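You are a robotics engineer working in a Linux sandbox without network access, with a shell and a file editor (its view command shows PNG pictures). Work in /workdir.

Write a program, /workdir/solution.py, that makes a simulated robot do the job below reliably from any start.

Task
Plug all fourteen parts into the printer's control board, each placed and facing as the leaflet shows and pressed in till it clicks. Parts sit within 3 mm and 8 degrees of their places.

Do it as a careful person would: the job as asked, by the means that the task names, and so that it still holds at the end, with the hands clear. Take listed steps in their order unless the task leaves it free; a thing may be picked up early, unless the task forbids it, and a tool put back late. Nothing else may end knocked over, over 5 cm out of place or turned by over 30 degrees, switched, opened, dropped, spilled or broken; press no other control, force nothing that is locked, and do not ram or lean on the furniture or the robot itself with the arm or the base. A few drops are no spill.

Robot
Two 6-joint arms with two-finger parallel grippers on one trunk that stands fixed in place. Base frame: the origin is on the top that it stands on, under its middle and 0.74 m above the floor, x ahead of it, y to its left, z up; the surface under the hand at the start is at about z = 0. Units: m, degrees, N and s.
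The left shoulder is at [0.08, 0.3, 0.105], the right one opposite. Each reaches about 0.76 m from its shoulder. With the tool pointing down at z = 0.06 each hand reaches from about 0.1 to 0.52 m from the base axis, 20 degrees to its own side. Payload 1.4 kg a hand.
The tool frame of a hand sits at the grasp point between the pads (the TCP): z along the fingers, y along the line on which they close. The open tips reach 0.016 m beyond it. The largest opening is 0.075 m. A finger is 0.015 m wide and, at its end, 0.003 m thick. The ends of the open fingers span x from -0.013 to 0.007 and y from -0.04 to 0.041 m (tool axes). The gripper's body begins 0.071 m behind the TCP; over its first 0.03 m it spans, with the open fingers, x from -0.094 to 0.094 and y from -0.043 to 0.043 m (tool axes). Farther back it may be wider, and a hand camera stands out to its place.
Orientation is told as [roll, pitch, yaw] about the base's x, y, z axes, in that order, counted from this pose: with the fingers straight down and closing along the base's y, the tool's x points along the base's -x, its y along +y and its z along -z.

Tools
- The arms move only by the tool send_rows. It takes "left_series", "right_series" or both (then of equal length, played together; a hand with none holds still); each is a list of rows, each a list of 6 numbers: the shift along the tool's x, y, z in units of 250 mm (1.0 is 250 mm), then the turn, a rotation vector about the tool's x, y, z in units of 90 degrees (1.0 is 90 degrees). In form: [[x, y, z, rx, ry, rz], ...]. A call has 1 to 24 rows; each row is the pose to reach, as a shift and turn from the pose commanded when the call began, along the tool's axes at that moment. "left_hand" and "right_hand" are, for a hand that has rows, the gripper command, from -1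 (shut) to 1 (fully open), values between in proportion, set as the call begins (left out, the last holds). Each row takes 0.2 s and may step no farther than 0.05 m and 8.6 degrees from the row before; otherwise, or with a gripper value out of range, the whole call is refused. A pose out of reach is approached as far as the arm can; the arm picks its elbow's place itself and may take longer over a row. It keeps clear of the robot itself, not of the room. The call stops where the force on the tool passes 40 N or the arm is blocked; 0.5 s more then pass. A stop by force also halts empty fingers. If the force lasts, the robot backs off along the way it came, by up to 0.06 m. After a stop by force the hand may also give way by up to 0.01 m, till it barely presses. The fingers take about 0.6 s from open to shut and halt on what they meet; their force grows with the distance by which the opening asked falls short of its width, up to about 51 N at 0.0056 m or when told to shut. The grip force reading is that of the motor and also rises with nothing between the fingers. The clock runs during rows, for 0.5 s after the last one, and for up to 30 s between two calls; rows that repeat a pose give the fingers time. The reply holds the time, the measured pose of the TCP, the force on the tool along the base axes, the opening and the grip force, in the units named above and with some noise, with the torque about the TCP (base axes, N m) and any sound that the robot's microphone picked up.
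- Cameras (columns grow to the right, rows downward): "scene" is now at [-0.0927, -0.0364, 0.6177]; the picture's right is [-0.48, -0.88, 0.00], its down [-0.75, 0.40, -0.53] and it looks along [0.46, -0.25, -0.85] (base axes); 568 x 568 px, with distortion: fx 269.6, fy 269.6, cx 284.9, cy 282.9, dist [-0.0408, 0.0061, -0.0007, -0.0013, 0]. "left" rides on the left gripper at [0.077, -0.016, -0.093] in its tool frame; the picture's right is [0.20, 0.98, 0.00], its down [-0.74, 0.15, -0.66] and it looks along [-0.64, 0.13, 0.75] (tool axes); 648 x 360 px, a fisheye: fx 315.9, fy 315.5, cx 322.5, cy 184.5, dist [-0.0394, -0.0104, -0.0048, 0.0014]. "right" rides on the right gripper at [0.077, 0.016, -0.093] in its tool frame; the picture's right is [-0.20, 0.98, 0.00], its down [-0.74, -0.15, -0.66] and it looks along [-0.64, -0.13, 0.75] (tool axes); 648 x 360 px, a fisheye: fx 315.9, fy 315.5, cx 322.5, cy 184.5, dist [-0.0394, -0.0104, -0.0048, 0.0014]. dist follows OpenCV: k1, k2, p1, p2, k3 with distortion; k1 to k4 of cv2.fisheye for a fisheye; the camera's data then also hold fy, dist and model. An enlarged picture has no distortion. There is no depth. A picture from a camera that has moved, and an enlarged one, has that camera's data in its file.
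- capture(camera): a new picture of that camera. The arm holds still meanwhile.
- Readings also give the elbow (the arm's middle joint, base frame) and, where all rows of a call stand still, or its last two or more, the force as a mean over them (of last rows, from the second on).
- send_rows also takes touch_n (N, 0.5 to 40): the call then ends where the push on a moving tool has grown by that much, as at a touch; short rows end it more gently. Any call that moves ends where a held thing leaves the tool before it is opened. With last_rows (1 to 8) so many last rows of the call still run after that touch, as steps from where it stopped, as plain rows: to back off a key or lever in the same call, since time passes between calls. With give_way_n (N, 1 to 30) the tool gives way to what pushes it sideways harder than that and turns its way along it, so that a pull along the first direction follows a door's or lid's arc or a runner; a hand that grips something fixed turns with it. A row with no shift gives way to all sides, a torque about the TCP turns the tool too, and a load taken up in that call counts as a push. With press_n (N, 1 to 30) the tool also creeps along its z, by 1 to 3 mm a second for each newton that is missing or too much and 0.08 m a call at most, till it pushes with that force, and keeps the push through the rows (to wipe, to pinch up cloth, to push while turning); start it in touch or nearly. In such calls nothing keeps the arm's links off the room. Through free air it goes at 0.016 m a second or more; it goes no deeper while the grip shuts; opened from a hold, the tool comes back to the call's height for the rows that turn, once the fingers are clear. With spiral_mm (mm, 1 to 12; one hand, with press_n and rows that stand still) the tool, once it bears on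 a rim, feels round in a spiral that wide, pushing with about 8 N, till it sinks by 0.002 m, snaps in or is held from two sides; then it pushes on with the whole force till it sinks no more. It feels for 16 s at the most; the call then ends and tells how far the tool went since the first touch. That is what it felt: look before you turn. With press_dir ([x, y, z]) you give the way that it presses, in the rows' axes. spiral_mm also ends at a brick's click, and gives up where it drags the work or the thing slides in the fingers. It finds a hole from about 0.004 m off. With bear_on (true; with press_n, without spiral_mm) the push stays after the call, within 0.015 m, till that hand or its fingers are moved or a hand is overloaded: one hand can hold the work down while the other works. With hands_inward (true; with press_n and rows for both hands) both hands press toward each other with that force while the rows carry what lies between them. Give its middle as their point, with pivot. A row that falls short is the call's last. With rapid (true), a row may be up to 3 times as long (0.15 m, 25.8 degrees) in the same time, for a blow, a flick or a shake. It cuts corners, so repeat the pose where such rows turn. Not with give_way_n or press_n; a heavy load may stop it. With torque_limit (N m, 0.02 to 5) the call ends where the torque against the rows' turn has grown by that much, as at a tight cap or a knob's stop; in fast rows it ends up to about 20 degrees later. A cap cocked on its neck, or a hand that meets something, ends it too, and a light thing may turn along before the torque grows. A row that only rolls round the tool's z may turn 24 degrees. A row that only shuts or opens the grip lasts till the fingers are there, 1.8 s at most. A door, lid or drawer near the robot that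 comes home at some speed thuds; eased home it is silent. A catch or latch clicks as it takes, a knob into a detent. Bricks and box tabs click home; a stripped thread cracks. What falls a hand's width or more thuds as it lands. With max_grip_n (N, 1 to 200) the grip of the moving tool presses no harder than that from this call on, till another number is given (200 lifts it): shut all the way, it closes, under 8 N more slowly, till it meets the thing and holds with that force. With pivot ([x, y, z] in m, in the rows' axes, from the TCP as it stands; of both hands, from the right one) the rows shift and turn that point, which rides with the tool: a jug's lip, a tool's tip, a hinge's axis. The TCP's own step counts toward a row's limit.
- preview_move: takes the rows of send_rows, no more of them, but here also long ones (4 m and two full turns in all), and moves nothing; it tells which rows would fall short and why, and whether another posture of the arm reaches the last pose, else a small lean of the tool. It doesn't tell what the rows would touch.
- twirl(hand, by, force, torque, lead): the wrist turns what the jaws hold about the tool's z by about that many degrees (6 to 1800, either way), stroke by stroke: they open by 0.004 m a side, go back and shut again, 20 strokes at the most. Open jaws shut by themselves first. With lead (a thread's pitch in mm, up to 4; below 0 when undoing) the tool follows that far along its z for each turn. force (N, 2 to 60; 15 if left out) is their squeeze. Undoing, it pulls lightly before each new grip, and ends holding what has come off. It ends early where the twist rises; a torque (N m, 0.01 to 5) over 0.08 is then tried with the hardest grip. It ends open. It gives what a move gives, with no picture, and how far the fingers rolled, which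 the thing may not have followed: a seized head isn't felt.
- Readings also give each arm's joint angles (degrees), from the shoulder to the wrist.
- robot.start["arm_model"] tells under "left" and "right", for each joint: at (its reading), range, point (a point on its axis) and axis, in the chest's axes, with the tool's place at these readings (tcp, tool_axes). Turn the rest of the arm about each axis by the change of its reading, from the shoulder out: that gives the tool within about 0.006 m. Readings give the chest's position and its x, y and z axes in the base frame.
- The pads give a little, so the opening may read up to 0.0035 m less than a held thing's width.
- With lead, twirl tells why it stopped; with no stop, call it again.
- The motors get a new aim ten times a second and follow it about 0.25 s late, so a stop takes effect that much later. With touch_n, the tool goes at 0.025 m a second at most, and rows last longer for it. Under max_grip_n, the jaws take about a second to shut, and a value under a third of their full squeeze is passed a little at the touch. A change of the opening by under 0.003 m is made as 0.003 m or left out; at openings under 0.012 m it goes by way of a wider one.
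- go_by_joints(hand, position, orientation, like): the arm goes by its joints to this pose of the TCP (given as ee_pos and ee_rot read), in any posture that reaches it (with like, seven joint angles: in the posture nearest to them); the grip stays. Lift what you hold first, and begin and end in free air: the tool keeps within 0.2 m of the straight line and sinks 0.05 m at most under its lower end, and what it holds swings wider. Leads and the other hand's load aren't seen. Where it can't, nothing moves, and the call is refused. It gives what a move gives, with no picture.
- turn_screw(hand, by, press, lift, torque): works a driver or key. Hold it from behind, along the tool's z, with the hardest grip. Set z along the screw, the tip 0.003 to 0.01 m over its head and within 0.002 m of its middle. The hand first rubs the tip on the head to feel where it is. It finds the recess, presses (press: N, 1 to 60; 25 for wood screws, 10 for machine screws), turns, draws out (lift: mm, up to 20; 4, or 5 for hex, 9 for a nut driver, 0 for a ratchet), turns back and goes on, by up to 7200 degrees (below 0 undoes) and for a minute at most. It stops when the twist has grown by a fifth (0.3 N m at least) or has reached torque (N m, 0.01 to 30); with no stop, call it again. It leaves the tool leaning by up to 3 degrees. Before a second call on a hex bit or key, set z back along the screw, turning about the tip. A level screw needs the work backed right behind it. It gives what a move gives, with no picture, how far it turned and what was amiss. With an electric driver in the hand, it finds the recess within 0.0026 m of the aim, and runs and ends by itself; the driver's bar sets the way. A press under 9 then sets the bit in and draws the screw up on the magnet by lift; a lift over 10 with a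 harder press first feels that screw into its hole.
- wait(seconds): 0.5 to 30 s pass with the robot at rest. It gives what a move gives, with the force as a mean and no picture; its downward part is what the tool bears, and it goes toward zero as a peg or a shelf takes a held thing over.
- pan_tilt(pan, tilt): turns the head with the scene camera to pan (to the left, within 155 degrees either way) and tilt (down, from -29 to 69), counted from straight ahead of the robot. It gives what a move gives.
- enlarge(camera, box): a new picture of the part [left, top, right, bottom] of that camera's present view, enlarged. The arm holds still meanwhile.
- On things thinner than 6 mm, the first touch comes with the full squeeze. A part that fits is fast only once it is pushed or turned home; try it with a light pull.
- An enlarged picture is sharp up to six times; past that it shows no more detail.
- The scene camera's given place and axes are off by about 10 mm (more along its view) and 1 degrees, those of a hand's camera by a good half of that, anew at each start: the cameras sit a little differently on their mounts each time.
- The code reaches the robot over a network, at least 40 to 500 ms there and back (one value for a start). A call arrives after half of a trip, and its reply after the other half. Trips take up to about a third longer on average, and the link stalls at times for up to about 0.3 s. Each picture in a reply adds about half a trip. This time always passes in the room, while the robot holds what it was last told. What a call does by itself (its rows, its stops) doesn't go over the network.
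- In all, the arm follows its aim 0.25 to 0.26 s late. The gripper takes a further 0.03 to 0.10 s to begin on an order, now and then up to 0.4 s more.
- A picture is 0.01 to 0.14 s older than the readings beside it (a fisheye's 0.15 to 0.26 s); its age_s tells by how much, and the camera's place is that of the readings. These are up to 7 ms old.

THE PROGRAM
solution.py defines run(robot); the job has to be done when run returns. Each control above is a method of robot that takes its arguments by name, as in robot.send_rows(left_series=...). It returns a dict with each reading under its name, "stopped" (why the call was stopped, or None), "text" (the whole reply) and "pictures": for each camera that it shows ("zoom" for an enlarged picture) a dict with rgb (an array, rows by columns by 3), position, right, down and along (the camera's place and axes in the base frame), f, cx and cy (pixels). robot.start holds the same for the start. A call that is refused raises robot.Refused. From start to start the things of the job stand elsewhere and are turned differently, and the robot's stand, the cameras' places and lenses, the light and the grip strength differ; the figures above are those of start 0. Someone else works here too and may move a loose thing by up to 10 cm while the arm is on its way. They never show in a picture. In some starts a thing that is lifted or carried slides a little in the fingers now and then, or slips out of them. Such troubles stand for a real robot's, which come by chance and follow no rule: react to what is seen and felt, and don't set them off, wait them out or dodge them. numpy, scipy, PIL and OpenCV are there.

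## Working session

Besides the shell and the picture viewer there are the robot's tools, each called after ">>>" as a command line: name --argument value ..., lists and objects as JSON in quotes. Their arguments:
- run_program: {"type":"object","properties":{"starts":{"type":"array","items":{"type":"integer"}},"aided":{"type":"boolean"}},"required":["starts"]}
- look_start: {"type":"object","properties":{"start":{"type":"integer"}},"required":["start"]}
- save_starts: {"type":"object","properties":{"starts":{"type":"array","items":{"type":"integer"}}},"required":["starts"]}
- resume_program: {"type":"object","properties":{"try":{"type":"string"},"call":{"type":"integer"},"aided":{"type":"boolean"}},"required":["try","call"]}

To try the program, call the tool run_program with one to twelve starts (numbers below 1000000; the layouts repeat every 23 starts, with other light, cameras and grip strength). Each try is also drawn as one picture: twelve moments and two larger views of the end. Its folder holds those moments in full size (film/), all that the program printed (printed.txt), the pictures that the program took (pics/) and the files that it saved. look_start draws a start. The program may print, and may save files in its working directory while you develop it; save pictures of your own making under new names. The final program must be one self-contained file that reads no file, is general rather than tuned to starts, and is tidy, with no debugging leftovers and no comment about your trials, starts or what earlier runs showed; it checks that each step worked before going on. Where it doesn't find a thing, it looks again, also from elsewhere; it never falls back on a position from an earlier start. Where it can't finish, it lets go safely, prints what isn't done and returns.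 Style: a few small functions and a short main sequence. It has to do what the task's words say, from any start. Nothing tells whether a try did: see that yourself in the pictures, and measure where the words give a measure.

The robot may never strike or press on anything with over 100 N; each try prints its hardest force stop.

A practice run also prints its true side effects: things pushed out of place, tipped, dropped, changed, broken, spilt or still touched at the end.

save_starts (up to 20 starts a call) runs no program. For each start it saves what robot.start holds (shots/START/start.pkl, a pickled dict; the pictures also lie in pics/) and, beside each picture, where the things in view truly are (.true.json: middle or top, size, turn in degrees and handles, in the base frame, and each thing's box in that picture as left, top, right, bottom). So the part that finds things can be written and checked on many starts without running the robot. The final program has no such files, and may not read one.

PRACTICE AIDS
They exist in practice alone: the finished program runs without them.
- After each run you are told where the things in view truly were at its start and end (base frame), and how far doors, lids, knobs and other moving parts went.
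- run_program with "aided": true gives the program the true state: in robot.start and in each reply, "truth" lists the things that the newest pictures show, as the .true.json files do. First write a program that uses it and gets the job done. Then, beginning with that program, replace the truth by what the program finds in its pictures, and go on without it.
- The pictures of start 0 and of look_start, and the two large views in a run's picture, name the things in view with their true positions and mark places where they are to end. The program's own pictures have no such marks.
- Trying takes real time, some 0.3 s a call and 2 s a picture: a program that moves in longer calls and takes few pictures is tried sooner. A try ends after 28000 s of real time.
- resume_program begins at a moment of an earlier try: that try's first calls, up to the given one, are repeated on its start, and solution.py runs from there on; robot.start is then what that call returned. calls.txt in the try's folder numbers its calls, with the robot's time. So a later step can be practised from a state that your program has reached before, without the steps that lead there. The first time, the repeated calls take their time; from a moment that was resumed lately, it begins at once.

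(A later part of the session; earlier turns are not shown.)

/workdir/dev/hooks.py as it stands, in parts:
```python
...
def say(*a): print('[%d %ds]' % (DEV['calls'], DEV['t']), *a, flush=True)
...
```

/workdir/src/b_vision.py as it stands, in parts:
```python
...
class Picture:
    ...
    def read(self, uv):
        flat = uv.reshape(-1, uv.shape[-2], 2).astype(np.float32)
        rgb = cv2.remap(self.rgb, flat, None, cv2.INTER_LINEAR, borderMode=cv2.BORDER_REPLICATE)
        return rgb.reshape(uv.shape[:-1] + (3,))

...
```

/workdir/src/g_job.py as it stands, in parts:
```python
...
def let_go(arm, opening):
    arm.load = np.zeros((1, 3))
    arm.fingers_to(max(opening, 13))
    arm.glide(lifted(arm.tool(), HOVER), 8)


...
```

```bash
cd /workdir && cat src/e_plan.py src/f_look.py src/g_job.py
```

```text
# ---------------------------------------------------------------- planning

HOVER = 35
Move = namedtuple("Move", "tool hold width opening goal plugs")


@cache
def grasps(kind):
    """All ways to hold a part: the tool's pose in the part's frame, the width, a cost and the number of its slope."""
    found, offsets = [], grid(range(-9, 4, 3), np.arange(5, 16 + kind.radius))
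    for axis, y in enumerate(np.eye(3)):
        ticks = [np.arange(-size / 2 + 0.4, size / 2, 1.2) for size in kind.size]
        cells = grid(*ticks[:axis], [0], *ticks[axis + 1:])
        at = (cells + kind.centre)[:, None]
        within = ((at >= kind.bounds[:, 0]) & (at <= kind.bounds[:, 1]) | (y > 0)).all(2)
        ends = [np.where(within, s * kind.bounds[:, k, axis], -99).max(1) for k, s in enumerate((-1, 1))]
        for side, slope in product((-1, 1), range(0, 360, 5)):
            z = spin(axis, slope) @ ([1, 0, 0] if axis == 2 else -UP)
            R = np.stack([np.cross(side * y, z), side * y, z], 1)
            x, deep = np.moveaxis(cells @ R[:, ::2] + offsets[:, None], -1, 0)
            inset = np.minimum(np.minimum(15.7 - deep, 5.3 - x), 0.75 * (x + 5.6) + 0.66 * (15.7 - deep))
            outer = [np.where(inset > -1.8, end, -99).max(1) for end in ends]
            pads = [(inset > 0) & (deep > 0) & (end > most[:, None] - 0.8) for end, most in zip(ends, outer)]
            area = 1.44 * np.minimum(pads[0].sum(1), pads[1].sum(1))
            for k in np.nonzero((area > 12) & (outer[0] > -99))[0]:
                at = kind.centre * (1 - y) + y * (outer[1][k] - outer[0][k]) / 2 - R[:, ::2] @ offsets[k]
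                middles = [cells[pad[k]].mean(0) for pad in pads]
                cost = 600 / min(area[k], 90) + norm(sum(middles) * [2, 2, 0.5]) / 2 + 2 * norm(middles[0] - middles[1])
                found.append((pose(R, at), outer[0][k] + outer[1][k], cost, axis * 1000 + side * 360 + slope))
    return [np.array(column) for column in zip(*found)]


def reaches(arm, tools):
    return np.isfinite(arm.solve(tools) + arm.solve(lifted(tools, HOVER)))[..., 0]


def picks(arm, room, kind, T, skew, pivot):
    """The grasps that can be made of the part, if the fingers may turn it by skew: numbers, costs, tools, openings."""
    holds, widths, costs, _ = grasps(kind)
    tools, degrees = nudge(np.r_[0, 0, 0, skew], place(T, pivot)) @ T @ holds, norm(skew) / DEGREE
    k = np.nonzero((tools[:, 2, 2] < -0.7) & (abs(tools[:, :3, 1] @ skew) < 5 * DEGREE))[0]
    k = k[reaches(arm, tools[k])]
    k = k[room.clearance(tools[k], widths[k], 1) > 0.5]
    extra, openings = np.full(len(k), np.inf), np.zeros(len(k))
    for gap, margin, cost in ((7, 5, 0), (4.5, 2, 8), (2.5, 1, 20)):
        opening = np.maximum(widths[k] + 2 * gap + degrees * kind.radius / 25, 13)
        j = np.nonzero(np.isinf(extra))[0]
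        j = j[room.clearance(tools[k[j]], opening[j], margin) > 0.5]
        extra[j], openings[j] = cost + degrees / 2, opening[j]
    ok = np.isfinite(extra)
    return k[ok], (costs[k] + extra + 60 * (1 + tools[k, 2, 2]))[ok], tools[k[ok]], openings[ok]


def free_spots(arm, room, near):
    """Flat and free places within easy reach, with their costs."""
    spots = grid(range(-185, 170, 20), range(-320, 321, 20), [0])
    spots[:, 2] = room.under(spots, 28)
    spots = spots[spots[:, 2] - room.under(spots, -28) < 0.5]
    costs = abs(norm((spots - arm.foot[:3, 3])[:, :2], axis=1) - 270) / 8 + norm(spots - near, axis=1) / 40
    best = np.argsort(costs)[:40]
    return spots[best], costs[best]


def rests(kind):
    """The ways to set a part down, as (cost, orientation, whether it is upright); a little tilt rights itself."""
    faces = [(0, np.eye(3)), *[(200, spin(axis, a)) for axis in (0, 1) for a in (-90, 90)], (400, spin(0, 180))]
    tilts = [(0, 0), *product((0, 1), (-25, -20, -15, -10, -5, 5, 10, 15, 20, 25))]
    return [(cost + 1.5 * abs(tilt), spin(axis, tilt) @ R, cost == 0) for cost, R in faces for axis, tilt in tilts
            if abs(tilt) <= 15 or cost == 0 and kind in HOLDERS]


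def best_place(arm, room, hold, width, goals, costs, margin):
    """The cheapest goal to which the held part can be taken, or None."""
    k = np.nonzero(reaches(arm, goals @ hold))[0]
    k = k[np.argsort(costs[k] + 3 * abs(arm.solve(goals[k] @ hold) * [0, 0, 0, 1, 1, 1]).sum(1))][:300]
    for opening in (max(width + 6, 13), width):
        k = k[room.clearance(goals[k] @ hold, opening, margin) > 1.5]
    return goals[k[0]] if len(k) else None


def resting_place(arm, room, kind, hold, width, R, upright, spots, costs):
    """Where to set a part down in this orientation: in a holder, or where it can be taken by its top next."""
    yaws, pivot = range(0, 360, 15), kind.centre
    if upright and kind in HOLDERS:
        spots, yaws, pivot = np.array(HOLDERS[kind]), (-90, 90), UP * kind.depth / 2
        costs = norm(spots - arm.foot[:3, 3], axis=1) / 20
    goals = np.array([pose(spin(2, yaw) @ R) @ shift(-pivot) for yaw in yaws]) + np.zeros((len(spots), 1, 1, 1))
    goals[..., :2, 3] += spots[:, None, :2]
    goals[..., 2, 3] = spots[:, 2:] - (kind.points @ R[2]).min()
    goals, costs = goals.reshape(-1, 4, 4), np.repeat(costs, len(yaws))
    if upright and kind in HOLDERS:
        rise = -room.above(goals, kind.points, -1)
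        ok = (rise < 3) & (room.under(goals[:, :3, 3], 14) < 20)
        goals[:, 2, 3] += np.maximum(rise, 0)
        goals, costs = goals[ok], costs[ok]
    elif not upright:
        costs = costs + 30 * abs((goals[:, :2, 2] * unit(goals[:, :2, 3] - arm.foot[:2, 3])).sum(1))
    return best_place(arm, room, hold, width, goals, costs, 1 if upright and kind in HOLDERS else 6)


def plan(arm, room, kind, T, seat, whim):
    """The next move of a part: into its socket, else upright, else to a handier place. A whim varies the choice."""
    holds, widths, _, slopes = grasps(kind)
    tilt = np.cross(T[:3, 2], UP)
    first = [(tilt, UP * kind.depth / 2)] * int(T[2, 2] > 0.8) + [(np.zeros(3), kind.centre)]
    others = [[(axis * a * DEGREE, kind.centre) for axis in np.eye(3) for a in (-size, size)] for size in (15, 30)]
    spots, spot_costs = free_spots(arm, room, T[:3, 3])
    for skews in (first, *others):
        k, costs, tools, openings = map(np.concatenate, zip(*[picks(arm, room, kind, T, *skew) for skew in skews]))
        costs = costs + whim(slopes[k])
        square = np.nonzero(holds[k, 2, 2] < -0.98)[0]
        for j in square[np.argsort(costs[square] + 3000 * (1 + holds[k[square], 2, 2]))]:
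            goal = best_place(arm, room, holds[k[j]] @ shift((0, 0, 1.5)), widths[k[j]], seat @ kind.turns, np.zeros(4), 1)
            if goal is not None:
                return Move(tools[j], holds[k[j]], widths[k[j]], openings[j], goal, True)
        few = np.array([j for slope in np.unique(slopes[k]) for j in np.argsort(costs + 1e6 * (slopes[k] != slope))[:4]
                        if slopes[k[j]] == slope], int)
        options = [(cost + costs[j] + 60 * (1 + R[2] @ holds[k[j], :3, 2]), j, R, upright)
                   for cost, R, upright in rests(kind) for j in few[(abs(holds[k[few], :3, 1] @ R[2]) < 0.05)
                                                                    & (holds[k[few], :3, 2] @ R[2] < -0.73)]]
        for _, j, *rest in sorted(options, key=lambda option: option[0]):
            goal = resting_place(arm, room, kind, holds[k[j]], widths[k[j]], *rest, spots, spot_costs)
            if goal is not None:
                return Move(tools[j], holds[k[j]], widths[k[j]], openings[j], goal, False)


# ---------------------------------------------------------------- looking

class Job:
    """The arms, the nearer one first, and what is known of the parts."""

    def __init__(self, robot):
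        self.robot, self.loose, self.seated = robot, list(STOCK), []
        self.gains = white_balance(robot.start["pictures"]["scene"]["rgb"])
        self.world = shift((-300, 0, 0))
        self.overview((100, 45, 15, 5))
        self.origin = inv(self.world)[:3, 3] * [1, 1, 0]
        self.arms = sorted((Arm(robot, side, self.origin) for side in ("left", "right")),
                           key=lambda arm: norm(arm.foot[:3, 3]))
        self.random = np.random.default_rng(0)

    def room(self, *more):
        return Room(self.origin, [*self.seated, *self.loose, *more])

    def scene_picture(self, box=None):
        reply = self.robot.enlarge(camera="scene", box=box) if box else self.robot.capture(camera="scene")
        picture = Picture(reply["pictures"]["zoom" if box else "scene"], self.gains, None, [(BENCH, np.eye(4))])
        picture.camera = self.world @ picture.told
        picture.things += self.seated
        return picture

    def overview(self, slides):
        """A wide picture from the head, in which the bench is found anew."""
        picture = self.scene_picture()
        slide_bench(picture, slides)
        self.world = picture.camera @ inv(picture.told)
        return picture


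def unknown_room(job):
    """A room in which parts may lie anywhere."""
    return job.room((Shape([block("grey", 10, 0, 0, 55, 400, 800)]), np.eye(4)))


def calibrate(job, arm):
    """Look at the bench from very different postures to learn the arm's errors."""
    room, side = unknown_room(job), np.clip(arm.foot[1, 3] / 2, -200, 200) * (arm is not job.arms[0])
    options = np.vstack([arm.views(room, target, 65)[0] for target in grid((-20, 40), (side - 60, side, side + 60), [56])])
    options = options[((arm.tool(options) @ arm.lens())[:, 2, 2] < -0.7) & (options[:, 1] > -45 * DEGREE)]
    chosen = [options[norm(options - [options[:, 0].mean(), 0, 0, 1.4, 0, 0], axis=1).argmin()]]
    while len(chosen) < 11:
        chosen.append(options[norm((options[:, None] - chosen) * [1, 1, 1, 1, 2, 0.6], axis=2).min(1).argmax()])
    while chosen:
        nearest = abs(np.array(chosen) - arm.q).max(1).argmin() if arm.sightings else 0
        with suppress(Hitch):
            arm.travel(room, chosen.pop(nearest), 75)
            picture = arm.picture(job.seated)
            slide_bench(picture, (12, 4) if len(arm.sightings) < 4 else ())
            information, match = register([picture], (12, 8, 5, 3, 2, 1, 1), (15, 4))
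            if match > 0.3:
                arm.learn(picture, information)
    if len(arm.sightings) < 4:
        raise Hitch("the hand's camera doesn't find the board")
    if arm is job.arms[0]:
        job.origin = (arm.base[:3, 3] - arm.foot[:3, 3] - arm.errors[:3]) * [1, 1, 0]


def park(job, arm):
    """Take the arm out of the head's view and the other arm's way."""
    swing = np.sign(arm.base[1, 3]) * (115 if arm is job.arms[0] else 20)
    goal = np.radians([swing, 0, 8, 80, 0, 0])
    if abs(arm.q - goal).max() > 5 * DEGREE:
        arm.travel(job.room() if arm.sightings else unknown_room(job), goal, 75, SHAKE[-2:])


def gather(job, pictures, regions):
    """The parts that the pictures show, each let down along its line of sight till it rests on something."""
    wanted = Counter(kind for kind, _ in STEPS) - Counter(kind for kind, _ in job.seated)
    seen = [(*result, kind, picture) for picture, points in zip(pictures, regions)
            for kind in wanted for result in spot(picture, kind, points)]
    bare, parts = Room(job.origin, job.seated), []
    for odds, area, T, kind, picture in sorted(seen, key=lambda result: -result[0]):
        poses = np.array([shift(unit(T[:3, 3] - picture.camera[:3, 3]) * far) @ T for far in range(-40, 30)])
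        T = poses[np.argmax([*bare.above(poses, kind.points, -1)[:-1] < 0, True])]
        apart = all(norm(place(T, kind.centre) - place(at, other.centre)) > 13 for other, at in parts)
        if wanted[kind] and apart and odds > max(80, area / 2):
            wanted[kind] -= 1
            parts.append((kind, T))
    return parts


def region(centre, half):
    xs, ys = (np.arange(c - h, c + h, 2) for c, h in zip(centre, half))
    return grid(xs[xs < 214], ys, [15]).reshape(-1, len(ys), 3)


def survey(job):
    """Find all loose parts from the head."""
    for arm in job.arms:
        park(job, arm)
    wide = job.overview((5,))
    centres = grid([0], (-270, 0, 270), [0])
    tiles = [job.scene_picture(wide.box(centre, 270)) for centre in centres]
    register(tiles, (14, 9, 6, 4, 2.5, 1.5), (15, 1.5))
    job.loose = gather(job, tiles, [region(centre, (230, 155)) for centre in centres])
    job.loose += [(kind, T) for kind, T in STOCK if all(kind is not other for other, _ in job.loose + job.seated)]


def sweep(job, kind):
    """Search for a part with the hand's camera, which also sees behind things."""
    arm, room = job.arms[0], unknown_room(job)
    for target in grid((-130, 0, 130), range(-350, 351, 140), [56]):
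        q, ways = arm.views(room, target, 65)
        if len(q):
            arm.travel(room, q[np.argmin(abs(q - arm.q).max(1) - 4 * ways[:, 2])], 75)
            found = gather(job, [arm.picture(job.seated)], [region(target, (130, 130))])
            job.loose += [part for part in found if part[0] is kind]
            if any(other is kind for other, _ in job.loose):
                return


def look(job, arm, kind, guess):
    """The part's pose, from two close pictures."""
    room, centre, pictures = job.room(), place(guess, kind.centre), []
    q, ways = arm.views(room, centre, 60)
    if not len(q):
        raise Hitch("no view of the part")
    costs = 5 * abs(ways[:, 2] - 0.8) + 2 * np.maximum(-0.6 - q[:, 1], 0)
    for _ in range(2):
        k = np.argmin(costs + abs(q - arm.q) @ [1, 1, 1, 0.7, 0.7, 0.5])
        arm.travel(job.room((kind, guess)), q[k], 75)
        pictures.append(arm.picture(job.seated, centre, kind.radius + 16))
        costs = costs + 15 * np.maximum(ways @ ways[k] - 0.75, 0)
    first, second = (guesses(picture, kind, centre, 12, 4) for picture in pictures)
    centre = crossing(pictures, [place(poses[0], kind.centre) for poses in (first, second)])
    poses = [shift(centre - place(T, kind.centre)) @ T for T in (guess, *first, *second)]
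    odds, area, T = best_poses(pictures, kind, poses)[0]
    if kind is TERMINAL:
        odds, area, T = best_poses(pictures, kind, [T, T @ pose(spin(2, 180))])[0]
    if odds < max(80, area / 2):
        raise Hitch("the part isn't there")
    return T


# ---------------------------------------------------------------- handling

def take(arm, room, kind, move):
    """Grip the part and lift it."""
    arm.travel(room, arm.solve(lifted(move.tool, HOVER)), move.opening, SHAKE)
    arm.glide(move.tool)
    if norm(arm.miss(move.tool)) > 1.8:
        arm.glide(shift(-0.7 * arm.miss(move.tool) * [1, 1, 1]) @ move.tool)
    arm.fingers_to(0)
    if not -4.5 < arm.opening - move.width < 2.5:
        raise Hitch("the grip is wrong")
    arm.load = place(inv(move.hold), kind.points[::8])
    arm.glide(lifted(move.tool, HOVER), 8)


def let_go(arm, opening):
    arm.load = np.zeros((1, 3))
    arm.fingers_to(max(opening, 13))
    arm.glide(lifted(arm.tool(), HOVER), 8)


def put(arm, room, move):
    """Set the held part down."""
    tool = move.goal @ move.hold
    arm.travel(room, arm.solve(lifted(tool, HOVER)), None, SHAKE)
    arm.glide(tool)
    let_go(arm, move.width + 6)


def aim_at_socket(job, arm, kind, move):
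    """From one picture of the held part over its socket, the pose of the tool that seats it."""
    picture = arm.picture(job.seated + job.loose, place(move.goal, UP * 25), 55)
    expected = arm.tool() @ inv(move.hold)
    T = fit([picture], kind, expected, (3, 2, 1, 0.6, 0.4), (1, 1, 0.7, 2, 2, 2))[0]
    odds, area = rate([picture], kind, T)
    if odds < max(60, area / 2):
        raise Hitch("the part has shifted in the fingers")
    picture.things.append((kind, T))
    told = picture.camera
    information, match = register([picture], (3, 2, 1, 0.6), (1, 0.3))
    return told @ inv(picture.camera) @ move.goal @ inv(T) @ arm.tool()


def press(arm, force):
    """Push straight down from the present aim, with a shake against friction, and say whether it clicked."""
    rest = arm.aim
    heard = arm.send([*rest + leaning(rest, -force * UP) + SHORT_SHAKE[2:] * 0.8])
    arm.send([rest, rest])
    return "click" in heard


def plug(job, arm, kind, move):
    """Put the held part into its socket and press it home."""
    arm.travel(job.room(), arm.solve(lifted(move.goal @ move.hold, HOVER)))
    for _ in range(3):
        tool = aim_at_socket(job, arm, kind, move)
        arm.glide(lifted(tool, kind.depth + 4.5))
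        arm.settle(lifted(tool, kind.depth + 4.5), 0.7)
        arm.glide(tool, 3)
        clicked = press(arm, 8)
        if arm.miss(tool)[2] < kind.depth - 2:
            clicked = clicked or any(press(arm, force) for force in (16, 24, 31))
            let_go(arm, move.width + 6)
            return clicked
        arm.glide(lifted(tool, HOVER))
        arm.send(arm.aim + SHORT_SHAKE)
    raise Hitch("the part doesn't go in")
```

```bash
cd /workdir && cat dev/hooks.py dev/x3.py dev/mock.py dev/lib.py dev/p1.py
```

```text
# ================= dev hooks
import time, pickle, re
np.set_printoptions(precision=1, suppress=True, linewidth=200)
DEV = dict(calls=0, t=0, n=0, log=[], t0=time.time(), job=None)
def say(*a): print('[%d %ds]' % (DEV['calls'], DEV['t']), *a, flush=True)
def show6(T, about=np.zeros(3)): return offset(T, about) / UNITS
def draw(p, things, size=420, gamma=.75):
    scale = size / p.size[0]
    im = cv2.resize((255 * np.clip(p.rgb[..., ::-1] / 255, 0, 1) ** gamma).astype(np.uint8), None, fx=scale, fy=scale, interpolation=cv2.INTER_AREA)
    for shape, T in things:
        for u, v in (p.project(place(T, shape.points[outline(p, shape, T)[0]])) + .5) * scale - .5:
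            cv2.circle(im, (int(u * 16), int(v * 16)), 10, (0, 0, 255) if shape is BENCH else (0, 255, 255), -1, cv2.LINE_AA, 4)
    return im
def keep(tag, p, things, size=420):
    im = draw(p, things, size); cv2.putText(im, f'{p.call} {tag}', (4, 16), 0, .55, (255, 255, 255), 2); cv2.imwrite(f'v{p.call:04d}_{tag.split()[0]}.jpg', im)
KINDS = list(dict.fromkeys(k for k, _ in STEPS))
def pack(p): return dict(call=p.call, camera=p.camera0, things=[(KINDS.index(s) if s in KINDS else -1 if s is BENCH else -2, T) for s, T in p.things], opening=p.opening, gains=p.gains)
class Spy:
    def __init__(s, robot): s.robot = robot; s.start = robot.start; s.Refused = robot.Refused
    def __getattr__(s, name):
        def call(**kw):
            r = getattr(s.robot, name)(**kw); DEV['calls'] += 1; DEV['t'] = r.get('time', DEV['t']); DEV['reply'] = r
            odd = [l for l in r.get('text', '').split('\n') if l and not re.match(r'(left|right|chest|head|time)', l)]
            if name == 'send_rows' and odd: say('   text:', odd)
            return r
        return call
def wrap(owner, name):
    def deco(f):
        old = owner[name] if isinstance(owner, dict) else getattr(owner, name)
        new = lambda *a, **k: f(old, *a, **k)
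        owner.__setitem__(name, new) if isinstance(owner, dict) else setattr(owner, name, new)
    return deco
G_ = globals()
@wrap(Picture, '__init__')
def _(old, p, data, gains, *a):
    old(p, data, gains, *a); p.call = DEV['calls']; p.gains = gains; p.opening = 75
@wrap(Arm, 'picture')
def _(old, arm, *a):
    p = old(arm, *a); p.camera0 = p.camera; p.opening = arm.opening; DEV.setdefault('pics', []).append(p); DEV['pics'] = DEV['pics'][-2:]; return p
@wrap(Job, 'scene_picture')
def _(old, job, *a):
    p = old(job, *a); p.camera0 = p.camera; DEV['job'] = job; return p
@wrap(G_, 'calibrate')
def _(old, job, arm):
    old(job, arm); m = np.array([show6(arm.tool(q) @ arm.lens() @ s, BENCH.centre) for q, s, _ in arm.sightings])
    say('calibrated', arm.side, len(m), 'rms', np.sqrt((m ** 2).mean(0)).round(2).tolist(), 'origin', job.origin, 'mount', arm.errors[18:] / UNITS)
@wrap(G_, 'gather')
def _(old, job, pictures, regions):
    t = time.time(); parts = old(job, pictures, regions)
    say('gather %.0fs' % (time.time() - t), ' '.join(f'{k.name.split()[0][:4]}{place(T, k.centre)[:2].round().astype(int).tolist()}'.replace(' ', '') for k, T in parts))
    for p in pictures: keep('survey', p, parts, 568); p.camera0 = p.camera
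    DEV['log'].append(dict(what='gather', pictures=[pack(p) for p in pictures], origin=job.origin, parts=[(KINDS.index(k), T) for k, T in parts]))
    return parts
@wrap(G_, 'best_poses')
def _(old, pictures, kind, poses):
    DEV['best'] = old(pictures, kind, poses); return DEV['best']
@wrap(G_, 'look')
def _(old, job, arm, kind, guess):
    DEV['best'] = None
    try: return old(job, arm, kind, guess)
    finally:
        if DEV['best']:
            o, a, T = DEV['best'][0]; c = place(T, kind.centre)
            say('look', kind.name, 'odds', [round(b[0]) for b in DEV['best']], 'per %.1f' % (o / (a + 1)), 'at', c, 'moved', c - place(guess, kind.centre), 'up', T[2, :3].round(2).tolist(), 'turned %.0f' % min(angle(T, guess @ y) for y in kind.turns), 'above %.1f' % job.room().above(T, kind.points, -1))
            for p in DEV['pics']: keep('look ' + kind.name, p, [(kind, T)], 320)
            DEV['log'].append(dict(what='look', pictures=[pack(p) for p in DEV['pics']], kind=KINDS.index(kind), guess=guess, T=T))
def lean_of(X): return round(np.degrees(np.arccos(min(1, -X[2, 2]))))
@wrap(G_, 'plan')
def _(old, arm, room, kind, *a):
    t = time.time(); m = old(arm, room, kind, *a)
    if m: say('plan %.0fs' % (time.time() - t), arm.side, 'PLUG' if m.plugs else 'UP' if m.goal[2, 2] > .8 else 'LAY', 'xyz'[abs(m.hold[:3, 1]).argmax()], 'lean', lean_of(m.tool), lean_of(m.goal @ m.hold), 'pad', place(m.hold, PAD), 'width %.1f open %.1f' % (m.width, m.opening), 'to', m.goal[:3, 3], 'q', np.degrees(arm.solve(m.tool)).round())
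    else: say('plan: none')
    return m
@wrap(Arm, 'glide')
def _(old, arm, T, *a):
    old(arm, T, *a); DEV['miss'] = arm.miss(T); DEV['target'] = T
@wrap(Arm, 'fingers_to')
def _(old, arm, opening):
    m = DEV.get('miss'); before = arm.tool(); old(arm, opening)
    say('   fingers', round(opening), '->', round(arm.opening, 1), 'miss', m, 'shift', place(arm.tool(), PAD) - place(before, PAD), 'F', DEV['reply'][arm.side + '_ft_force'])
@wrap(Arm, 'settle')
def _(old, arm, T, within):
    c = DEV['calls']; old(arm, T, within); say('   settled in', DEV['calls'] - c, arm.miss(T))
@wrap(G_, 'fit')
def _(old, pictures, shape, *a):
    r = old(pictures, shape, *a); DEV['fit', shape is BENCH] = r; return r
@wrap(G_, 'aim_at_socket')
def _(old, job, arm, kind, move):
    tool = None
    try: tool = old(job, arm, kind, move); return tool
    finally:
        p = DEV['pics'][-1]; T = DEV['fit', False][0]; E = DEV['fit', True][0]; seen = p.camera; p.camera = p.camera0; o, a = rate([p], kind, T)
        say('   in hand', show6(inv(arm.tool()) @ T @ move.hold, PAD), 'odds %.0f per %.1f match %.2f' % (o, o / (a + 1), DEV['fit', False][2]), 'board', show6(E, move.goal[:3, 3]), '%.2f' % DEV['fit', True][2])
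        things = p.things; p.things = things[1:2]; keep('hand ' + kind.name, p, [(kind, T), (BENCH, E)], 640); p.things = things[:-1] if tool is not None else things
        DEV['log'].append(dict(what='hand', pictures=[pack(p)], kind=KINDS.index(kind), guess=arm.tool() @ inv(move.hold), T=T, goal=move.goal, tool=arm.tool(), E=E))
@wrap(G_, 'press')
def _(old, arm, force):
    before = arm.miss(DEV['target']); r = old(arm, force); say('   press', force, r, 'miss', before, '->', arm.miss(DEV['target']), 'open %.1f' % arm.opening); return r
def dump(): pickle.dump(DEV['log'], open('log.pkl', 'wb')); say('real %.0f s' % (time.time() - DEV['t0']))


def run(robot):
    job = Job(Spy(robot)); arm = job.arms[0]
    try:
        calibrate(job, arm); survey(job)
        for kind, seat in [STEPS[k] for k in (0, 5, 6, 9, 10, 12, 13)]:
            parts = [p for p in job.loose if p[0] is kind]
            if not parts: say('missing', kind.name); continue
            part = parts[0]; job.loose = [p for p in job.loose if p is not part]; T = part[1]
            try:
                for n in range(4):
                    T = look(job, arm, kind, T); room = job.room()
                    move = plan(arm, room, kind, T, seat, lambda s: 0)
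                    if move is None: break
                    take(arm, job.room((kind, T)), kind, move)
                    if move.plugs:
                        plug(job, arm, kind, move); look(job, arm, kind, move.goal); job.seated.append((kind, seat)); break
                    put(arm, room, move); T = move.goal
            except Hitch as e:
                say('HITCH', e); let_go(arm, arm.opening + 8)
        park(job, arm)
    finally: dump()
"""Kinematic stand-in: python3 mock.py START [file]; pictures are the start's, with the camera's place updated."""
import os,sys,pickle,copy
os.environ['OMP_NUM_THREADS']='1';os.environ['OPENBLAS_NUM_THREADS']='1'
import numpy as np
from scipy.spatial.transform import Rotation as Rot
DOWN=np.diag([-1.,1,-1])
def P(R,p): T=np.eye(4);T[:3,:3]=R;T[:3,3]=p;return T
class Mock:
    class Refused(Exception): pass
    def __init__(s,n):
        s.start=pickle.load(open(f'/workdir/shots/{n}/start.pkl','rb'));s.t=0;s.calls=0;s.pics=0
        s.T={h:P(Rot.from_euler('xyz',s.start[h+'_ee_rot'],degrees=True).as_matrix()@DOWN,s.start[h+'_ee_pos']) for h in('left','right')};s.op=dict(left=.075,right=.075)
        s.X={h:np.linalg.inv(s.T[h])@P(np.array([p['right'],p['down'],p['along']]).T,p['position']) for h,p in s.start['pictures'].items() if h in s.T}
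    def reply(s):
        r=dict(s.start,time=s.t,pictures={},text='mock',stopped=None);s.calls+=1
        for h,T in s.T.items(): r[h+'_ee_pos']=list(T[:3,3]);r[h+'_ee_rot']=list(Rot.from_matrix(T[:3,:3]@DOWN).as_euler('xyz',degrees=True));r[h+'_opening']=s.op[h]
        return r
    def send_rows(s,**k):
        for h in s.T:
            if h+'_series' in k:
                rows=k[h+'_series'];assert 1<=len(rows)<=24,len(rows);last=np.eye(4)
                for r in rows:
                    M=P(Rot.from_rotvec(np.array(r[3:])*np.pi/2).as_matrix(),np.array(r[:3])/4);D=np.linalg.inv(last)@M;last=M
                    if np.linalg.norm(D[:3,3])>.05 or Rot.from_matrix(D[:3,:3]).magnitude()>.15: raise s.Refused('step')
                s.T[h]=s.T[h]@last;s.t+=.2*len(rows)+.7
                if h+'_hand' in k: s.op[h]=(k[h+'_hand']+1)*.0375
        return s.reply()
    def wait(s,seconds): s.t+=seconds;return s.reply()
    def pan_tilt(s,pan,tilt): return s.reply()
    def preview_move(s,**k): return s.reply()
    def pic(s,c):
        p=dict(s.start['pictures'][c]);s.pics+=1
        if c in s.T: C=s.T[c]@s.X[c];p.update(position=list(C[:3,3]),right=list(C[:3,0]),down=list(C[:3,1]),along=list(C[:3,2]))
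        return p
    def capture(s,camera): return dict(pictures={camera:s.pic(camera)})
    def enlarge(s,camera,box): assert box[2]>box[0] and box[3]>box[1];return dict(pictures={'zoom':s.pic(camera)})
if __name__=='__main__':
    import runpy;f=os.path.abspath(sys.argv[2] if len(sys.argv)>2 else '/workdir/solution.py');os.makedirs('/tmp/mock',exist_ok=True);os.chdir('/tmp/mock')
    g=runpy.run_path(f);G=g['run'].__globals__;G['slide_bench0']=G['slide_bench']
    G['slide_bench']=lambda p,s:None if p.fisheye else G['slide_bench0'](p,s)
    G['register']=lambda p,r,d:(np.diag([1e3]*3+[1e7]*3),.5)
    m=Mock(int(sys.argv[1]));g['run'](m);print('mock time',m.t,'calls',m.calls,'pics',m.pics)
import os,glob,pickle,time,json
os.environ['OMP_NUM_THREADS']='1';os.environ['OPENBLAS_NUM_THREADS']='1'
exec(compile(''.join(open(f).read() for f in sorted(glob.glob('/workdir/src/[a-y]_*.py'))),'/tmp/all.py','exec'))
open('/tmp/all.py','w').write(''.join(open(f).read() for f in sorted(glob.glob('/workdir/src/[a-y]_*.py'))))
from mont import mont
np.set_printoptions(precision=2,suppress=True,linewidth=180)
def draw(p,things,scale=1,col=(0,255,255),gamma=.75):
    im=cv2.resize((255*np.clip(p.rgb[...,::-1]/255,0,1)**gamma).astype(np.uint8),None,fx=scale,fy=scale,interpolation=cv2.INTER_CUBIC)
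    for shape,T in things:
        for u,v in (p.project(place(T,shape.points[outline(p,shape,T)[0]]))+.5)*scale-.5: cv2.circle(im,(int(u*16),int(v*16)),int(16*max(.6,len(im)/450)),col,-1,cv2.LINE_AA,4)
    return im
from lib import *
import sys
class R: pass
def layout(s,rng):
    th={}
    for c in ('scene','right','left'):
        for t in json.load(open(f'../shots/{s}/pics/000_{c}.true.json'))['things']: th[t['name'],tuple(t['centre'])]=t
    th=list(th.values());o=np.array([t for t in th if t['name']=='wireless card'][0]['centre'])*1000*[1,1,0]-[10,-170,0]
    K={k.name.split()[0]:k for k,_ in STEPS};K['heater']=RELAY;parts=[]
    for t in th:
        k=K.get(t['name'].split()[0])
        if k is None: continue
        c=np.array(t['centre'])*1000-o
        if t['tilt']==0 and k in(CARD,STICK,FAN): Rm=spin(2,-90)
        else: Rm=spin(2,rng.uniform(0,360))@spin(1 if k in(DRIVER,RELAY) else 0,rng.choice([-1,1])*t['tilt'])
        T=pose(Rm,c-Rm@k.centre)
        if k not in(CARD,STICK,FAN): T[2,3]-=Room(o,[]).above(T,k.points,0)
        parts.append((k,T))
    return o,parts
def settle_pose(room,k,G):
    R=G[:3,:3];a=abs(R[2]).argmax();v=R[:,a]*np.sign(R[2,a])
    if a==2 and k in HOLDERS and R[2,2]>0: return G
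    T=nudge(np.r_[0,0,0,unit(np.cross(v,UP))*np.arccos(min(1,v[2]))],place(G,k.centre))@G;T[2,3]-=room.above(T,k.points,0);return T
if __name__=='__main__':
  for s in map(int,sys.argv[1:]):
    rng=np.random.default_rng(s);o,parts=layout(s,rng);r=R();r.start=pickle.load(open(f'../shots/{s}/start.pkl','rb'));arm=Arm(r,'right',o);done=[];out=[];t0=time.time()
    for k,seat in STEPS:
        c=[i for i,p in enumerate(parts) if p[0] is k]
        if not c: continue
        T=parts.pop(c[0])[1];room=Room(o,parts+done);txt=k.name.split()[0][:4]+'@%d'%norm((T[:3,3]-arm.foot[:3,3])[:2])
        if len(arm.views(room,place(T,k.centre),60)[0])==0: txt+=' NOVIEW'
        for n in range(5):
            m=plan(arm,room,k,T,seat,lambda s:0)
            if m is None: txt+=' NONE';break
            lean=lambda X:round(np.degrees(np.arccos(min(1,-X[2,2]))))
            txt+=' %s%s%d/%d'%('P' if m.plugs else 'U' if m.goal[2,2]>.8 else 'L','xyz'[abs(m.hold[:3,1]).argmax()],lean(m.tool),lean(m.goal@m.hold))
            if m.plugs: txt+='z%.0f'%place(m.hold,np.array([0,0,15.7]))[2];break
            T=settle_pose(room,k,m.goal)
        done.append((k,seat));out.append(txt)
    print(s,round(time.time()-t0),'|'.join(out))
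```

```bash
cd /workdir && sed -i 's/np.argmax(\[\*bare.above(poses, kind.points, -1)\[:-1\] < 0, True\])/np.argmax([*(bare.above(poses, kind.points, -1)[:-1] < 0), True])/' src/f_look.py && cat > dev/build.sh <<'E'
#!/bin/bash
cd /workdir; cat src/[a-y]_*.py "$@" > solution.py; python3 -m py_compile solution.py && wc -l solution.py
E
chmod +x dev/build.sh; dev/build.sh dev/hooks.py dev/x3.py; time python3 dev/mock.py 0 2>&1 | tail -30
```

```text
1274 solution.py
    raise Hitch("the part isn't there")
<run_path>.Hitch: the part isn't there

During handling of the above exception, another exception occurred:

Traceback (most recent call last):
  File "/workdir/dev/mock.py", line 42, in <module>
    m=Mock(int(sys.argv[1]));g['run'](m);print('mock time',m.t,'calls',m.calls,'pics',m.pics)
                             ~~~~~~~~^^^
  File "/workdir/solution.py", line 1272, in run
    say('HITCH', e); let_go(arm, arm.opening + 8)
                     ~~~~~~^^^^^^^^^^^^^^^^^^^^^^
  File "/workdir/solution.py", line 1102, in let_go
    arm.glide(lifted(arm.tool(), HOVER), 8)
    ~~~~~~~~~^^^^^^^^^^^^^^^^^^^^^^^^^^^^^^
  File "/workdir/solution.py", line 1182, in <lambda>
    new = lambda *a, **k: f(old, *a, **k)
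                          ~^^^^^^^^^^^^^^
  File "/workdir/solution.py", line 1228, in _
    old(arm, T, *a); DEV['miss'] = arm.miss(T); DEV['target'] = T
    ~~~^^^^^^^^^^^^
  File "/workdir/solution.py", line 787, in glide
    self.send([*path + np.clip(6 * (path[-1] - self.aim), -abs(FRICTION), abs(FRICTION)), path[-1]])
    ~~~~~~~~~^^^^^^^^^^^^^^^^^^^^^^^^^^^^^^^^^^^^^^^^^^^^^^^^^^^^^^^^^^^^^^^^^^^^^^^^^^^^^^^^^^^^^^^
  File "/workdir/solution.py", line 762, in send
    rows, options, heard = steps([self.aim, *postures]), {}, ""
                           ~~~~~^^^^^^^^^^^^^^^^^^^^^^^
  File "/workdir/solution.py", line 692, in steps
    raise Hitch("out of reach")
<run_path>.Hitch: out of reach
real	0m29.900s
user	0m29.386s
sys	0m0.264s
```

View /workdir/start0/pics/000_scene.png

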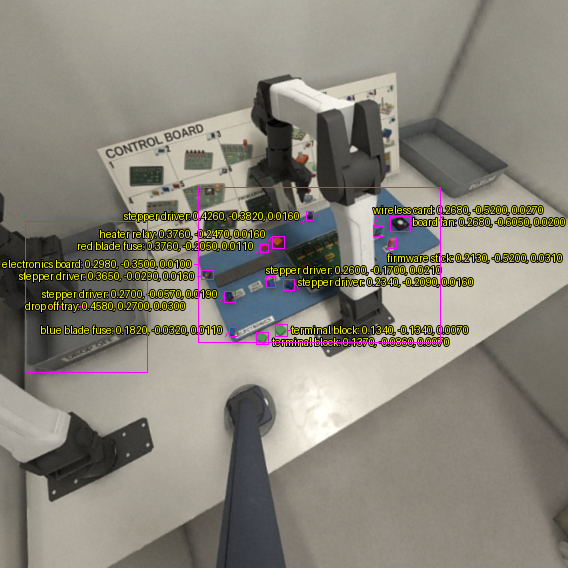

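```bash
cd /workdir && python3 - <<'E'
s=open('dev/x3.py').read()
s=s.replace("say('HITCH', e); let_go(arm, arm.opening + 8)","say('HITCH', e)\n                if arm.opening < 60:\n                    with suppress(Hitch): let_go(arm, arm.opening + 8)")
open('dev/x3.py','w').write(s)
E
dev/build.sh dev/hooks.py dev/x3.py; time python3 dev/mock.py 0 2>&1 | tail -30
```

```text
1276 solution.py
[40 95s]    text: ['mock']
[41 95s] look heater relay odds [-85, -174, -232, -345] per -0.2 at [109.6 113.2  52.5] moved [-1.2  3.1 29. ] up [-0.53, 0.47, -0.71] turned 154 above 25.5
[41 95s] HITCH the part isn't there
[42 98s]    text: ['mock']
[44 104s]    text: ['mock']
[45 104s] look red fuse odds [-333, -372, -399, -403] per -3.0 at [102.9 159.1  28.1] moved [-10.1   8.2   7.7] up [0.81, 0.57, 0.13] turned 137 above 11.3
[45 104s] HITCH the part isn't there
[46 109s]    text: ['mock']
[48 114s]    text: ['mock']
[49 117s]    text: ['mock']
[50 117s] look board fan odds [-421, -422, -475, -549] per -0.4 at [122.2 -97.7  66.4] moved [-5.3 13.7 32.5] up [-0.75, -0.58, -0.33] turned 100 above 31.5
[50 117s] HITCH the part isn't there
[51 122s]    text: ['mock']
[52 124s]    text: ['mock']
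[54 129s]    text: ['mock']
[55 131s]    text: ['mock']
[56 131s] look terminal block odds [-858, -864] per -2.4 at [-123.   265.8    3. ] moved [  6.2   3.6 -10.7] up [0.75, -0.48, 0.45] turned 119 above -11.9
[56 131s] HITCH the part isn't there
[57 137s]    text: ['mock']
[58 139s]    text: ['mock']
[60 144s]    text: ['mock']
[61 144s] look wireless card odds [114, 109, 87, 53] per 0.3 at [   3.6 -183.3   34.8] moved [ -6.4 -13.3   7.9] up [0.14, 0.3, -0.94] turned 170 above 8.8
[61 144s] HITCH the part isn't there
[62 148s]    text: ['mock']
[64 153s]    text: ['mock']
[65 153s] look firmware stick odds [-366, -380, -425, -512] per -1.3 at [ -32.7 -194.7   50.2] moved [-0.8 -2.5 26.1] up [-0.17, 0.51, -0.85] turned 131 above 21.1
[65 153s] HITCH the part isn't there
[66 158s]    text: ['mock']
[66 158s] real 29 s
mock time 158.00000000000003 calls 36 pics 30
real	0m30.018s
user	0m29.731s
sys	0m0.256s
```

>>> run_program --starts '[0,2]'

```text
start 0: the program ran to its end; ended at 1002 s after 327 calls; force stops 0; side effects: none; picture: runs/015_start0/film.png
truly, at the start (base frame, m): stepper driver middle [0.365, -0.029, 0.016], turned 32.0 degrees; stepper driver middle [0.27, -0.057, 0.019], turned 84.0 degrees; stepper driver middle [0.26, -0.17, 0.021], turned 180.0 degrees; stepper driver middle [0.234, -0.209, 0.016], turned -167.0 degrees; stepper driver middle [0.426, -0.382, 0.016], turned -50.0 degrees; red blade fuse middle [0.376, -0.205, 0.011], turned 104.0 degrees; blue blade fuse middle [0.182, -0.032, 0.011], turned 150.0 degrees; yellow blade fuse middle [0.355, -0.469, 0.011], turned 95.0 degrees; terminal block middle [0.134, -0.134, 0.007], turned 107.0 degrees; terminal block middle [0.137, -0.086, 0.007], turned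 -145.0 degrees; heater relay middle [0.376, -0.247, 0.016], turned -113.0 degrees; wireless card middle [0.268, -0.52, 0.027], turned -90.0 degrees; firmware stick middle [0.213, -0.52, 0.031], turned -90.0 degrees; board fan middle [0.268, -0.605, 0.02], turned -90.0 degrees; drop off tray middle [0.458, 0.27, 0.03], turned -90.0 degrees; electronics board middle [0.298, -0.35, 0.01], turned -90.0 degrees
truly, at the end (base frame, m): stepper driver middle [0.365, -0.029, 0.016], turned 32.0 degrees; stepper driver middle [0.269, -0.049, 0.016], turned 56.0 degrees; stepper driver middle [0.259, -0.17, 0.02], turned 180.0 degrees; stepper driver middle [0.3, -0.274, 0.035], turned -90.0 degrees; stepper driver middle [0.425, -0.382, 0.016], turned -50.0 degrees; red blade fuse middle [0.284, -0.074, 0.016], turned 90.0 degrees; blue blade fuse middle [0.182, -0.032, 0.011], turned 150.0 degrees; yellow blade fuse middle [0.355, -0.469, 0.011], turned 95.0 degrees; terminal block middle [0.13, -0.228, 0.007], turned 107.0 degrees; terminal block middle [0.211, -0.278, 0.033], turned 91.0 degrees; heater relay middle [0.3, -0.431, 0.038], turned -90.0 degrees; wireless card middle [0.234, -0.371, 0.026], turned -90.0 degrees; firmware stick middle [0.211, -0.422, 0.044], turned -90.0 degrees; board fan middle [0.268, -0.605, 0.02], turned -90.0 degrees; drop off tray middle [0.458, 0.27, 0.03], turned -90.0 degrees; control board case middle [0.258, -0.35, 0.023], turned -90.0 degrees
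.3, 0.1, -1.2]
[262 808s] look terminal block odds [551, 544] per 1.2 at [-45.6  71.9  34.4] moved [ 1.4 -0.1  1.5] up [-0.01, -0.22, 0.98] turned 179 above -4.4
[267 823s] look wireless card odds [523, 521, 521, 422] per 1.5 at [  10.  -169.    27.5] moved [ 6.1 -5.4 -6.6] up [0.01, 0.01, 1.0] turned 6 above 0.5
[267 823s] plan 2s right PLUG y lean 1 0 pad [-3.  -0.1 15. ] width 3.8 open 17.8 to [-47.  -22.   23.5] q [-52.  15.  17.  56.  -1.  40.]
[271 839s]    fingers 0 -> 5.1 miss [-0.5  0.7  0.7] shift [ 1.2 -0.1  0.2] F [-2.0, 3.3, -0.2]
[274 846s]    in hand [ 0.3 -0.4  0.1 -0.7 -0.  -0.4] odds -29 per -0.2 match 0.21 board [ 1.1  0.   0.1 -0.  -0.  -0.1] 0.42
[274 846s] HITCH the part has shifted in the fingers
[275 848s]    fingers 13 -> 13.2 miss [0.8 0.2 1.9] shift [ 0.9 -0.4 -0.1] F [0.3, -0.4, 0.5]
[280 860s] look firmware stick odds [1082, 1082, 1076, 792] per 2.4 at [ -44.5 -170.4   30.4] moved [ 0.5 -0.4 -0.5] up [0.02, 0.01, 1.0] turned 3 above -0.6
[280 860s] plan 3s right PLUG x lean 1 0 pad [ 0. -3. 18.] width 18.0 open 32.0 to [-47.  -72.   23.5] q [-49.   7.  26.  55.  -1. -45.]
[284 877s]    fingers 0 -> 17.1 miss [-0.7  1.   0.6] shift [-0.  -0.7  0.1] F [-1.1, 1.8, -0.8]
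[287 883s]    in hand [-0.2  0.1  0.2  0.8 -1.3 -0.5] odds -45 per -0.1 match 0.41 board [ 0.2 -0.2  0.  -0.1 -0.  -0.1] 0.35
[289 892s]    settled in 1 [ 0.5 -0.3  0.6]
[292 899s]    press 8 False miss [-1.3 -0.1  8.4] -> [-1.3  0.1  8.3] open 17.1
[295 905s]    in hand [-0.2  0.2  0.2  0.6 -1.3 -0.4] odds -45 per -0.1 match 0.43 board [ 0.4  0.   0.1 -0.1 -0.1  0. ] 0.35
[299 925s]    settled in 3 [-0.3 -0.  -0.5]
[302 931s]    press 8 False miss [-1.8  0.4  8.3] -> [-1.5  0.9  8.4] open 17.1
[305 938s]    in hand [-0.2  0.2  0.1  0.5 -1.3 -0.2] odds -43 per -0.1 match 0.43 board [ 0.4 -0.3 -0.2 -0.1 -0.   0. ] 0.34
[310 963s]    settled in 4 [ 0.2  0.  -0.6]
[313 970s]    press 8 False miss [0.6 0.1 5.2] -> [ 0.4 -0.3  4.1] open 17.1
[315 974s]    press 16 False miss [ 0.4 -0.3  4.1] -> [0.1 0.  2.5] open 17.1
[316 976s]    text: ['heard: snap']
[317 978s]    press 24 False miss [0.1 0.  2.5] -> [-0.1  0.  -1. ] open 17.1
[319 982s]    press 31 False miss [-0.1  0.  -1. ] -> [-0.   0.3 -1. ] open 17.1
[320 983s]    fingers 24 -> 24.0 miss [0.6 0.1 5.2] shift [0.1 0.1 0.1] F [-0.5, 1.3, -2.0]
[326 997s] look firmware stick odds [670, 543, 323, 282] per 1.6 at [-46.1 -71.5  47.5] moved [0.9 0.5 3. ] up [-0.01, 0.06, 1.0] turned 9 above -6.9
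[327 1002s] real 989 s

start 2: the program ran to its end; ended at 906 s after 293 calls; force stops 0; side effects: none; picture: runs/015_start2/film.png
truly, at the start (base frame, m): stepper driver middle [0.297, -0.03, 0.016], turned -104.0 degrees; stepper driver middle [0.434, -0.046, 0.016], turned 82.0 degrees; stepper driver middle [0.387, -0.139, 0.022], turned 9.0 degrees; stepper driver middle [0.465, -0.137, 0.016], turned 100.0 degrees; stepper driver middle [0.349, -0.159, 0.016], turned -69.0 degrees; red blade fuse middle [0.472, -0.096, 0.011], turned -66.0 degrees; blue blade fuse middle [0.267, 0.047, 0.003], turned 24.0 degrees; yellow blade fuse middle [0.303, -0.148, 0.011], turned 96.0 degrees; terminal block middle [0.15, -0.161, 0.007], turned -141.0 degrees; terminal block middle [0.199, -0.118, 0.012], turned -19.0 degrees; heater relay middle [0.455, -0.201, 0.016], turned -54.0 degrees; wireless card middle [0.318, -0.47, 0.027], turned -90.0 degrees; firmware stick middle [0.263, -0.47, 0.031], turned -90.0 degrees; board fan middle [0.318, -0.555, 0.02], turned -90.0 degrees; electronics board middle [0.348, -0.3, 0.01], turned -90.0 degrees; control board case middle [0.308, -0.3, 0.023], turned -90.0 degrees
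truly, at the end (base frame, m): stepper driver middle [0.298, -0.03, 0.016], turned -104.0 degrees; stepper driver middle [0.434, -0.046, 0.016], turned 82.0 degrees; stepper driver middle [0.387, -0.139, 0.022], turned 9.0 degrees; stepper driver middle [0.404, -0.295, 0.016], turned -108.0 degrees; stepper driver middle [0.349, -0.159, 0.016], turned -109.0 degrees; red blade fuse middle [0.342, -0.132, 0.012], turned 85.0 degrees; blue blade fuse middle [0.267, 0.047, 0.003], turned 24.0 degrees; yellow blade fuse middle [0.303, -0.148, 0.011], turned 96.0 degrees; terminal block middle [0.15, -0.161, 0.007], turned -141.0 degrees; terminal block middle [0.263, -0.14, 0.015], turned 30.0 degrees; heater relay middle [0.351, -0.38, 0.038], turned 90.0 degrees; wireless card middle [0.262, -0.321, 0.041], turned -91.0 degrees; firmware stick middle [0.305, -0.367, 0.034], turned -42.0 degrees; board fan middle [0.318, -0.555, 0.02], turned -90.0 degrees; drop off tray middle [0.508, 0.32, 0.03], turned -90.0 degrees; control board case middle [0.308, -0.3, 0.023], turned -90.0 degrees
228 719s] HITCH the grip is wrong
[229 720s]    fingers 13 -> 12.7 miss [-1.   0.4 16. ] shift [-2.6 -0.7  1. ] F [-3.3, -1.3, 10.4]
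[235 736s] look wireless card odds [443, 442, 442, 293] per 1.3 at [  10.5 -170.9   26.9] moved [ 6.5 -5.9 -6.6] up [-0.04, 0.0, 1.0] turned 5 above -0.5
[235 736s] plan 1s right PLUG y lean 2 0 pad [-3.  -0.1 15. ] width 3.8 open 17.8 to [-47.  -22.   23.5] q [-39.  19.  13.  61.   0.  48.]
[239 752s]    fingers 0 -> 4.9 miss [ 0.  -1.   0.4] shift [-0.1  0.4  0.1] F [-1.9, 1.4, 0.1]
[242 760s]    in hand [-0.   0.1  0.1 -0.3 -0.7 -0.7] odds -30 per -0.2 match 0.30 board [ 1.6  0.3 -0.1 -0.2  0.   0.1] 0.47
[245 774s]    settled in 2 [ 0.1  0.6 -0.2]
[248 781s]    press 8 False miss [-0.4 -1.1  4.2] -> [-0.6 -0.9  2. ] open 4.9
[249 784s]    text: ['heard: snap']
[250 785s]    press 16 False miss [-0.6 -0.9  2. ] -> [-0.8 -0.9 -0.5] open 4.9
[252 789s]    press 24 False miss [-0.8 -0.9 -0.5] -> [-0.7 -1.1 -0.7] open 4.9
[254 793s]    press 31 False miss [-0.7 -1.1 -0.7] -> [-0.9 -0.9 -0.7] open 4.9
[255 794s]    fingers 13 -> 13.0 miss [-0.4 -1.1  4.2] shift [-0.   0.1  0.1] F [-4.2, 0.1, -1.5]
[261 809s] look wireless card odds [336, 336, 310, 170] per 1.0 at [-46.6 -20.9  38.4] moved [ 0.4  1.1 -2.1] up [-0.01, -0.03, 1.0] turned 2 above -9.0
[266 823s] look firmware stick odds [1060, 1052, 962, 713] per 2.5 at [ -43.1 -170.1   30. ] moved [-8.3 12.5  4.3] up [0.02, 0.05, 1.0] turned 80 above -1.1
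[266 823s] plan 4s right PLUG x lean 3 0 pad [ 0. -3. 18.] width 18.0 open 32.0 to [-47.  -72.   23.5] q [-33.   8.  26.  55.  -1. -35.]
[270 840s]    fingers 0 -> 16.9 miss [ 0.6 -0.9  0.4] shift [ 0.3 -0.2  0.1] F [1.3, -0.9, -0.9]
[273 847s]    in hand [-0.1  0.7  0.3  0.7 -1.2  0.2] odds -19 per -0.0 match 0.31 board [ 1.2  0.6  0.5 -0.1  0.   0.1] 0.37
[277 867s]    settled in 3 [ 0.   0.3 -1. ]
[280 873s]    press 8 False miss [-0.5 -0.1  7.3] -> [-0.5 -0.3  7.1] open 16.9
[282 877s]    press 16 False miss [-0.5 -0.3  7.1] -> [-0.6 -0.4  7.2] open 16.9
[284 882s]    press 24 False miss [-0.6 -0.4  7.2] -> [-0.5 -0.1  7. ] open 16.9
[286 886s]    press 31 False miss [-0.5 -0.1  7. ] -> [-0.7 -0.6  7. ] open 16.9
[287 887s]    fingers 24 -> 23.9 miss [-0.5 -0.1  7.3] shift [ 1.2 -0.1 -1.4] F [-2.1, 1.0, 1.3]
[292 900s] look firmware stick odds [-689, -704, -714, -748] per -2.2 at [-43.4 -59.9  59.9] moved [ 3.6 12.1 15.4] up [0.45, -0.35, -0.82] turned 147 above 4.8
[292 900s] HITCH the part isn't there
[293 905s] real 823 s
```

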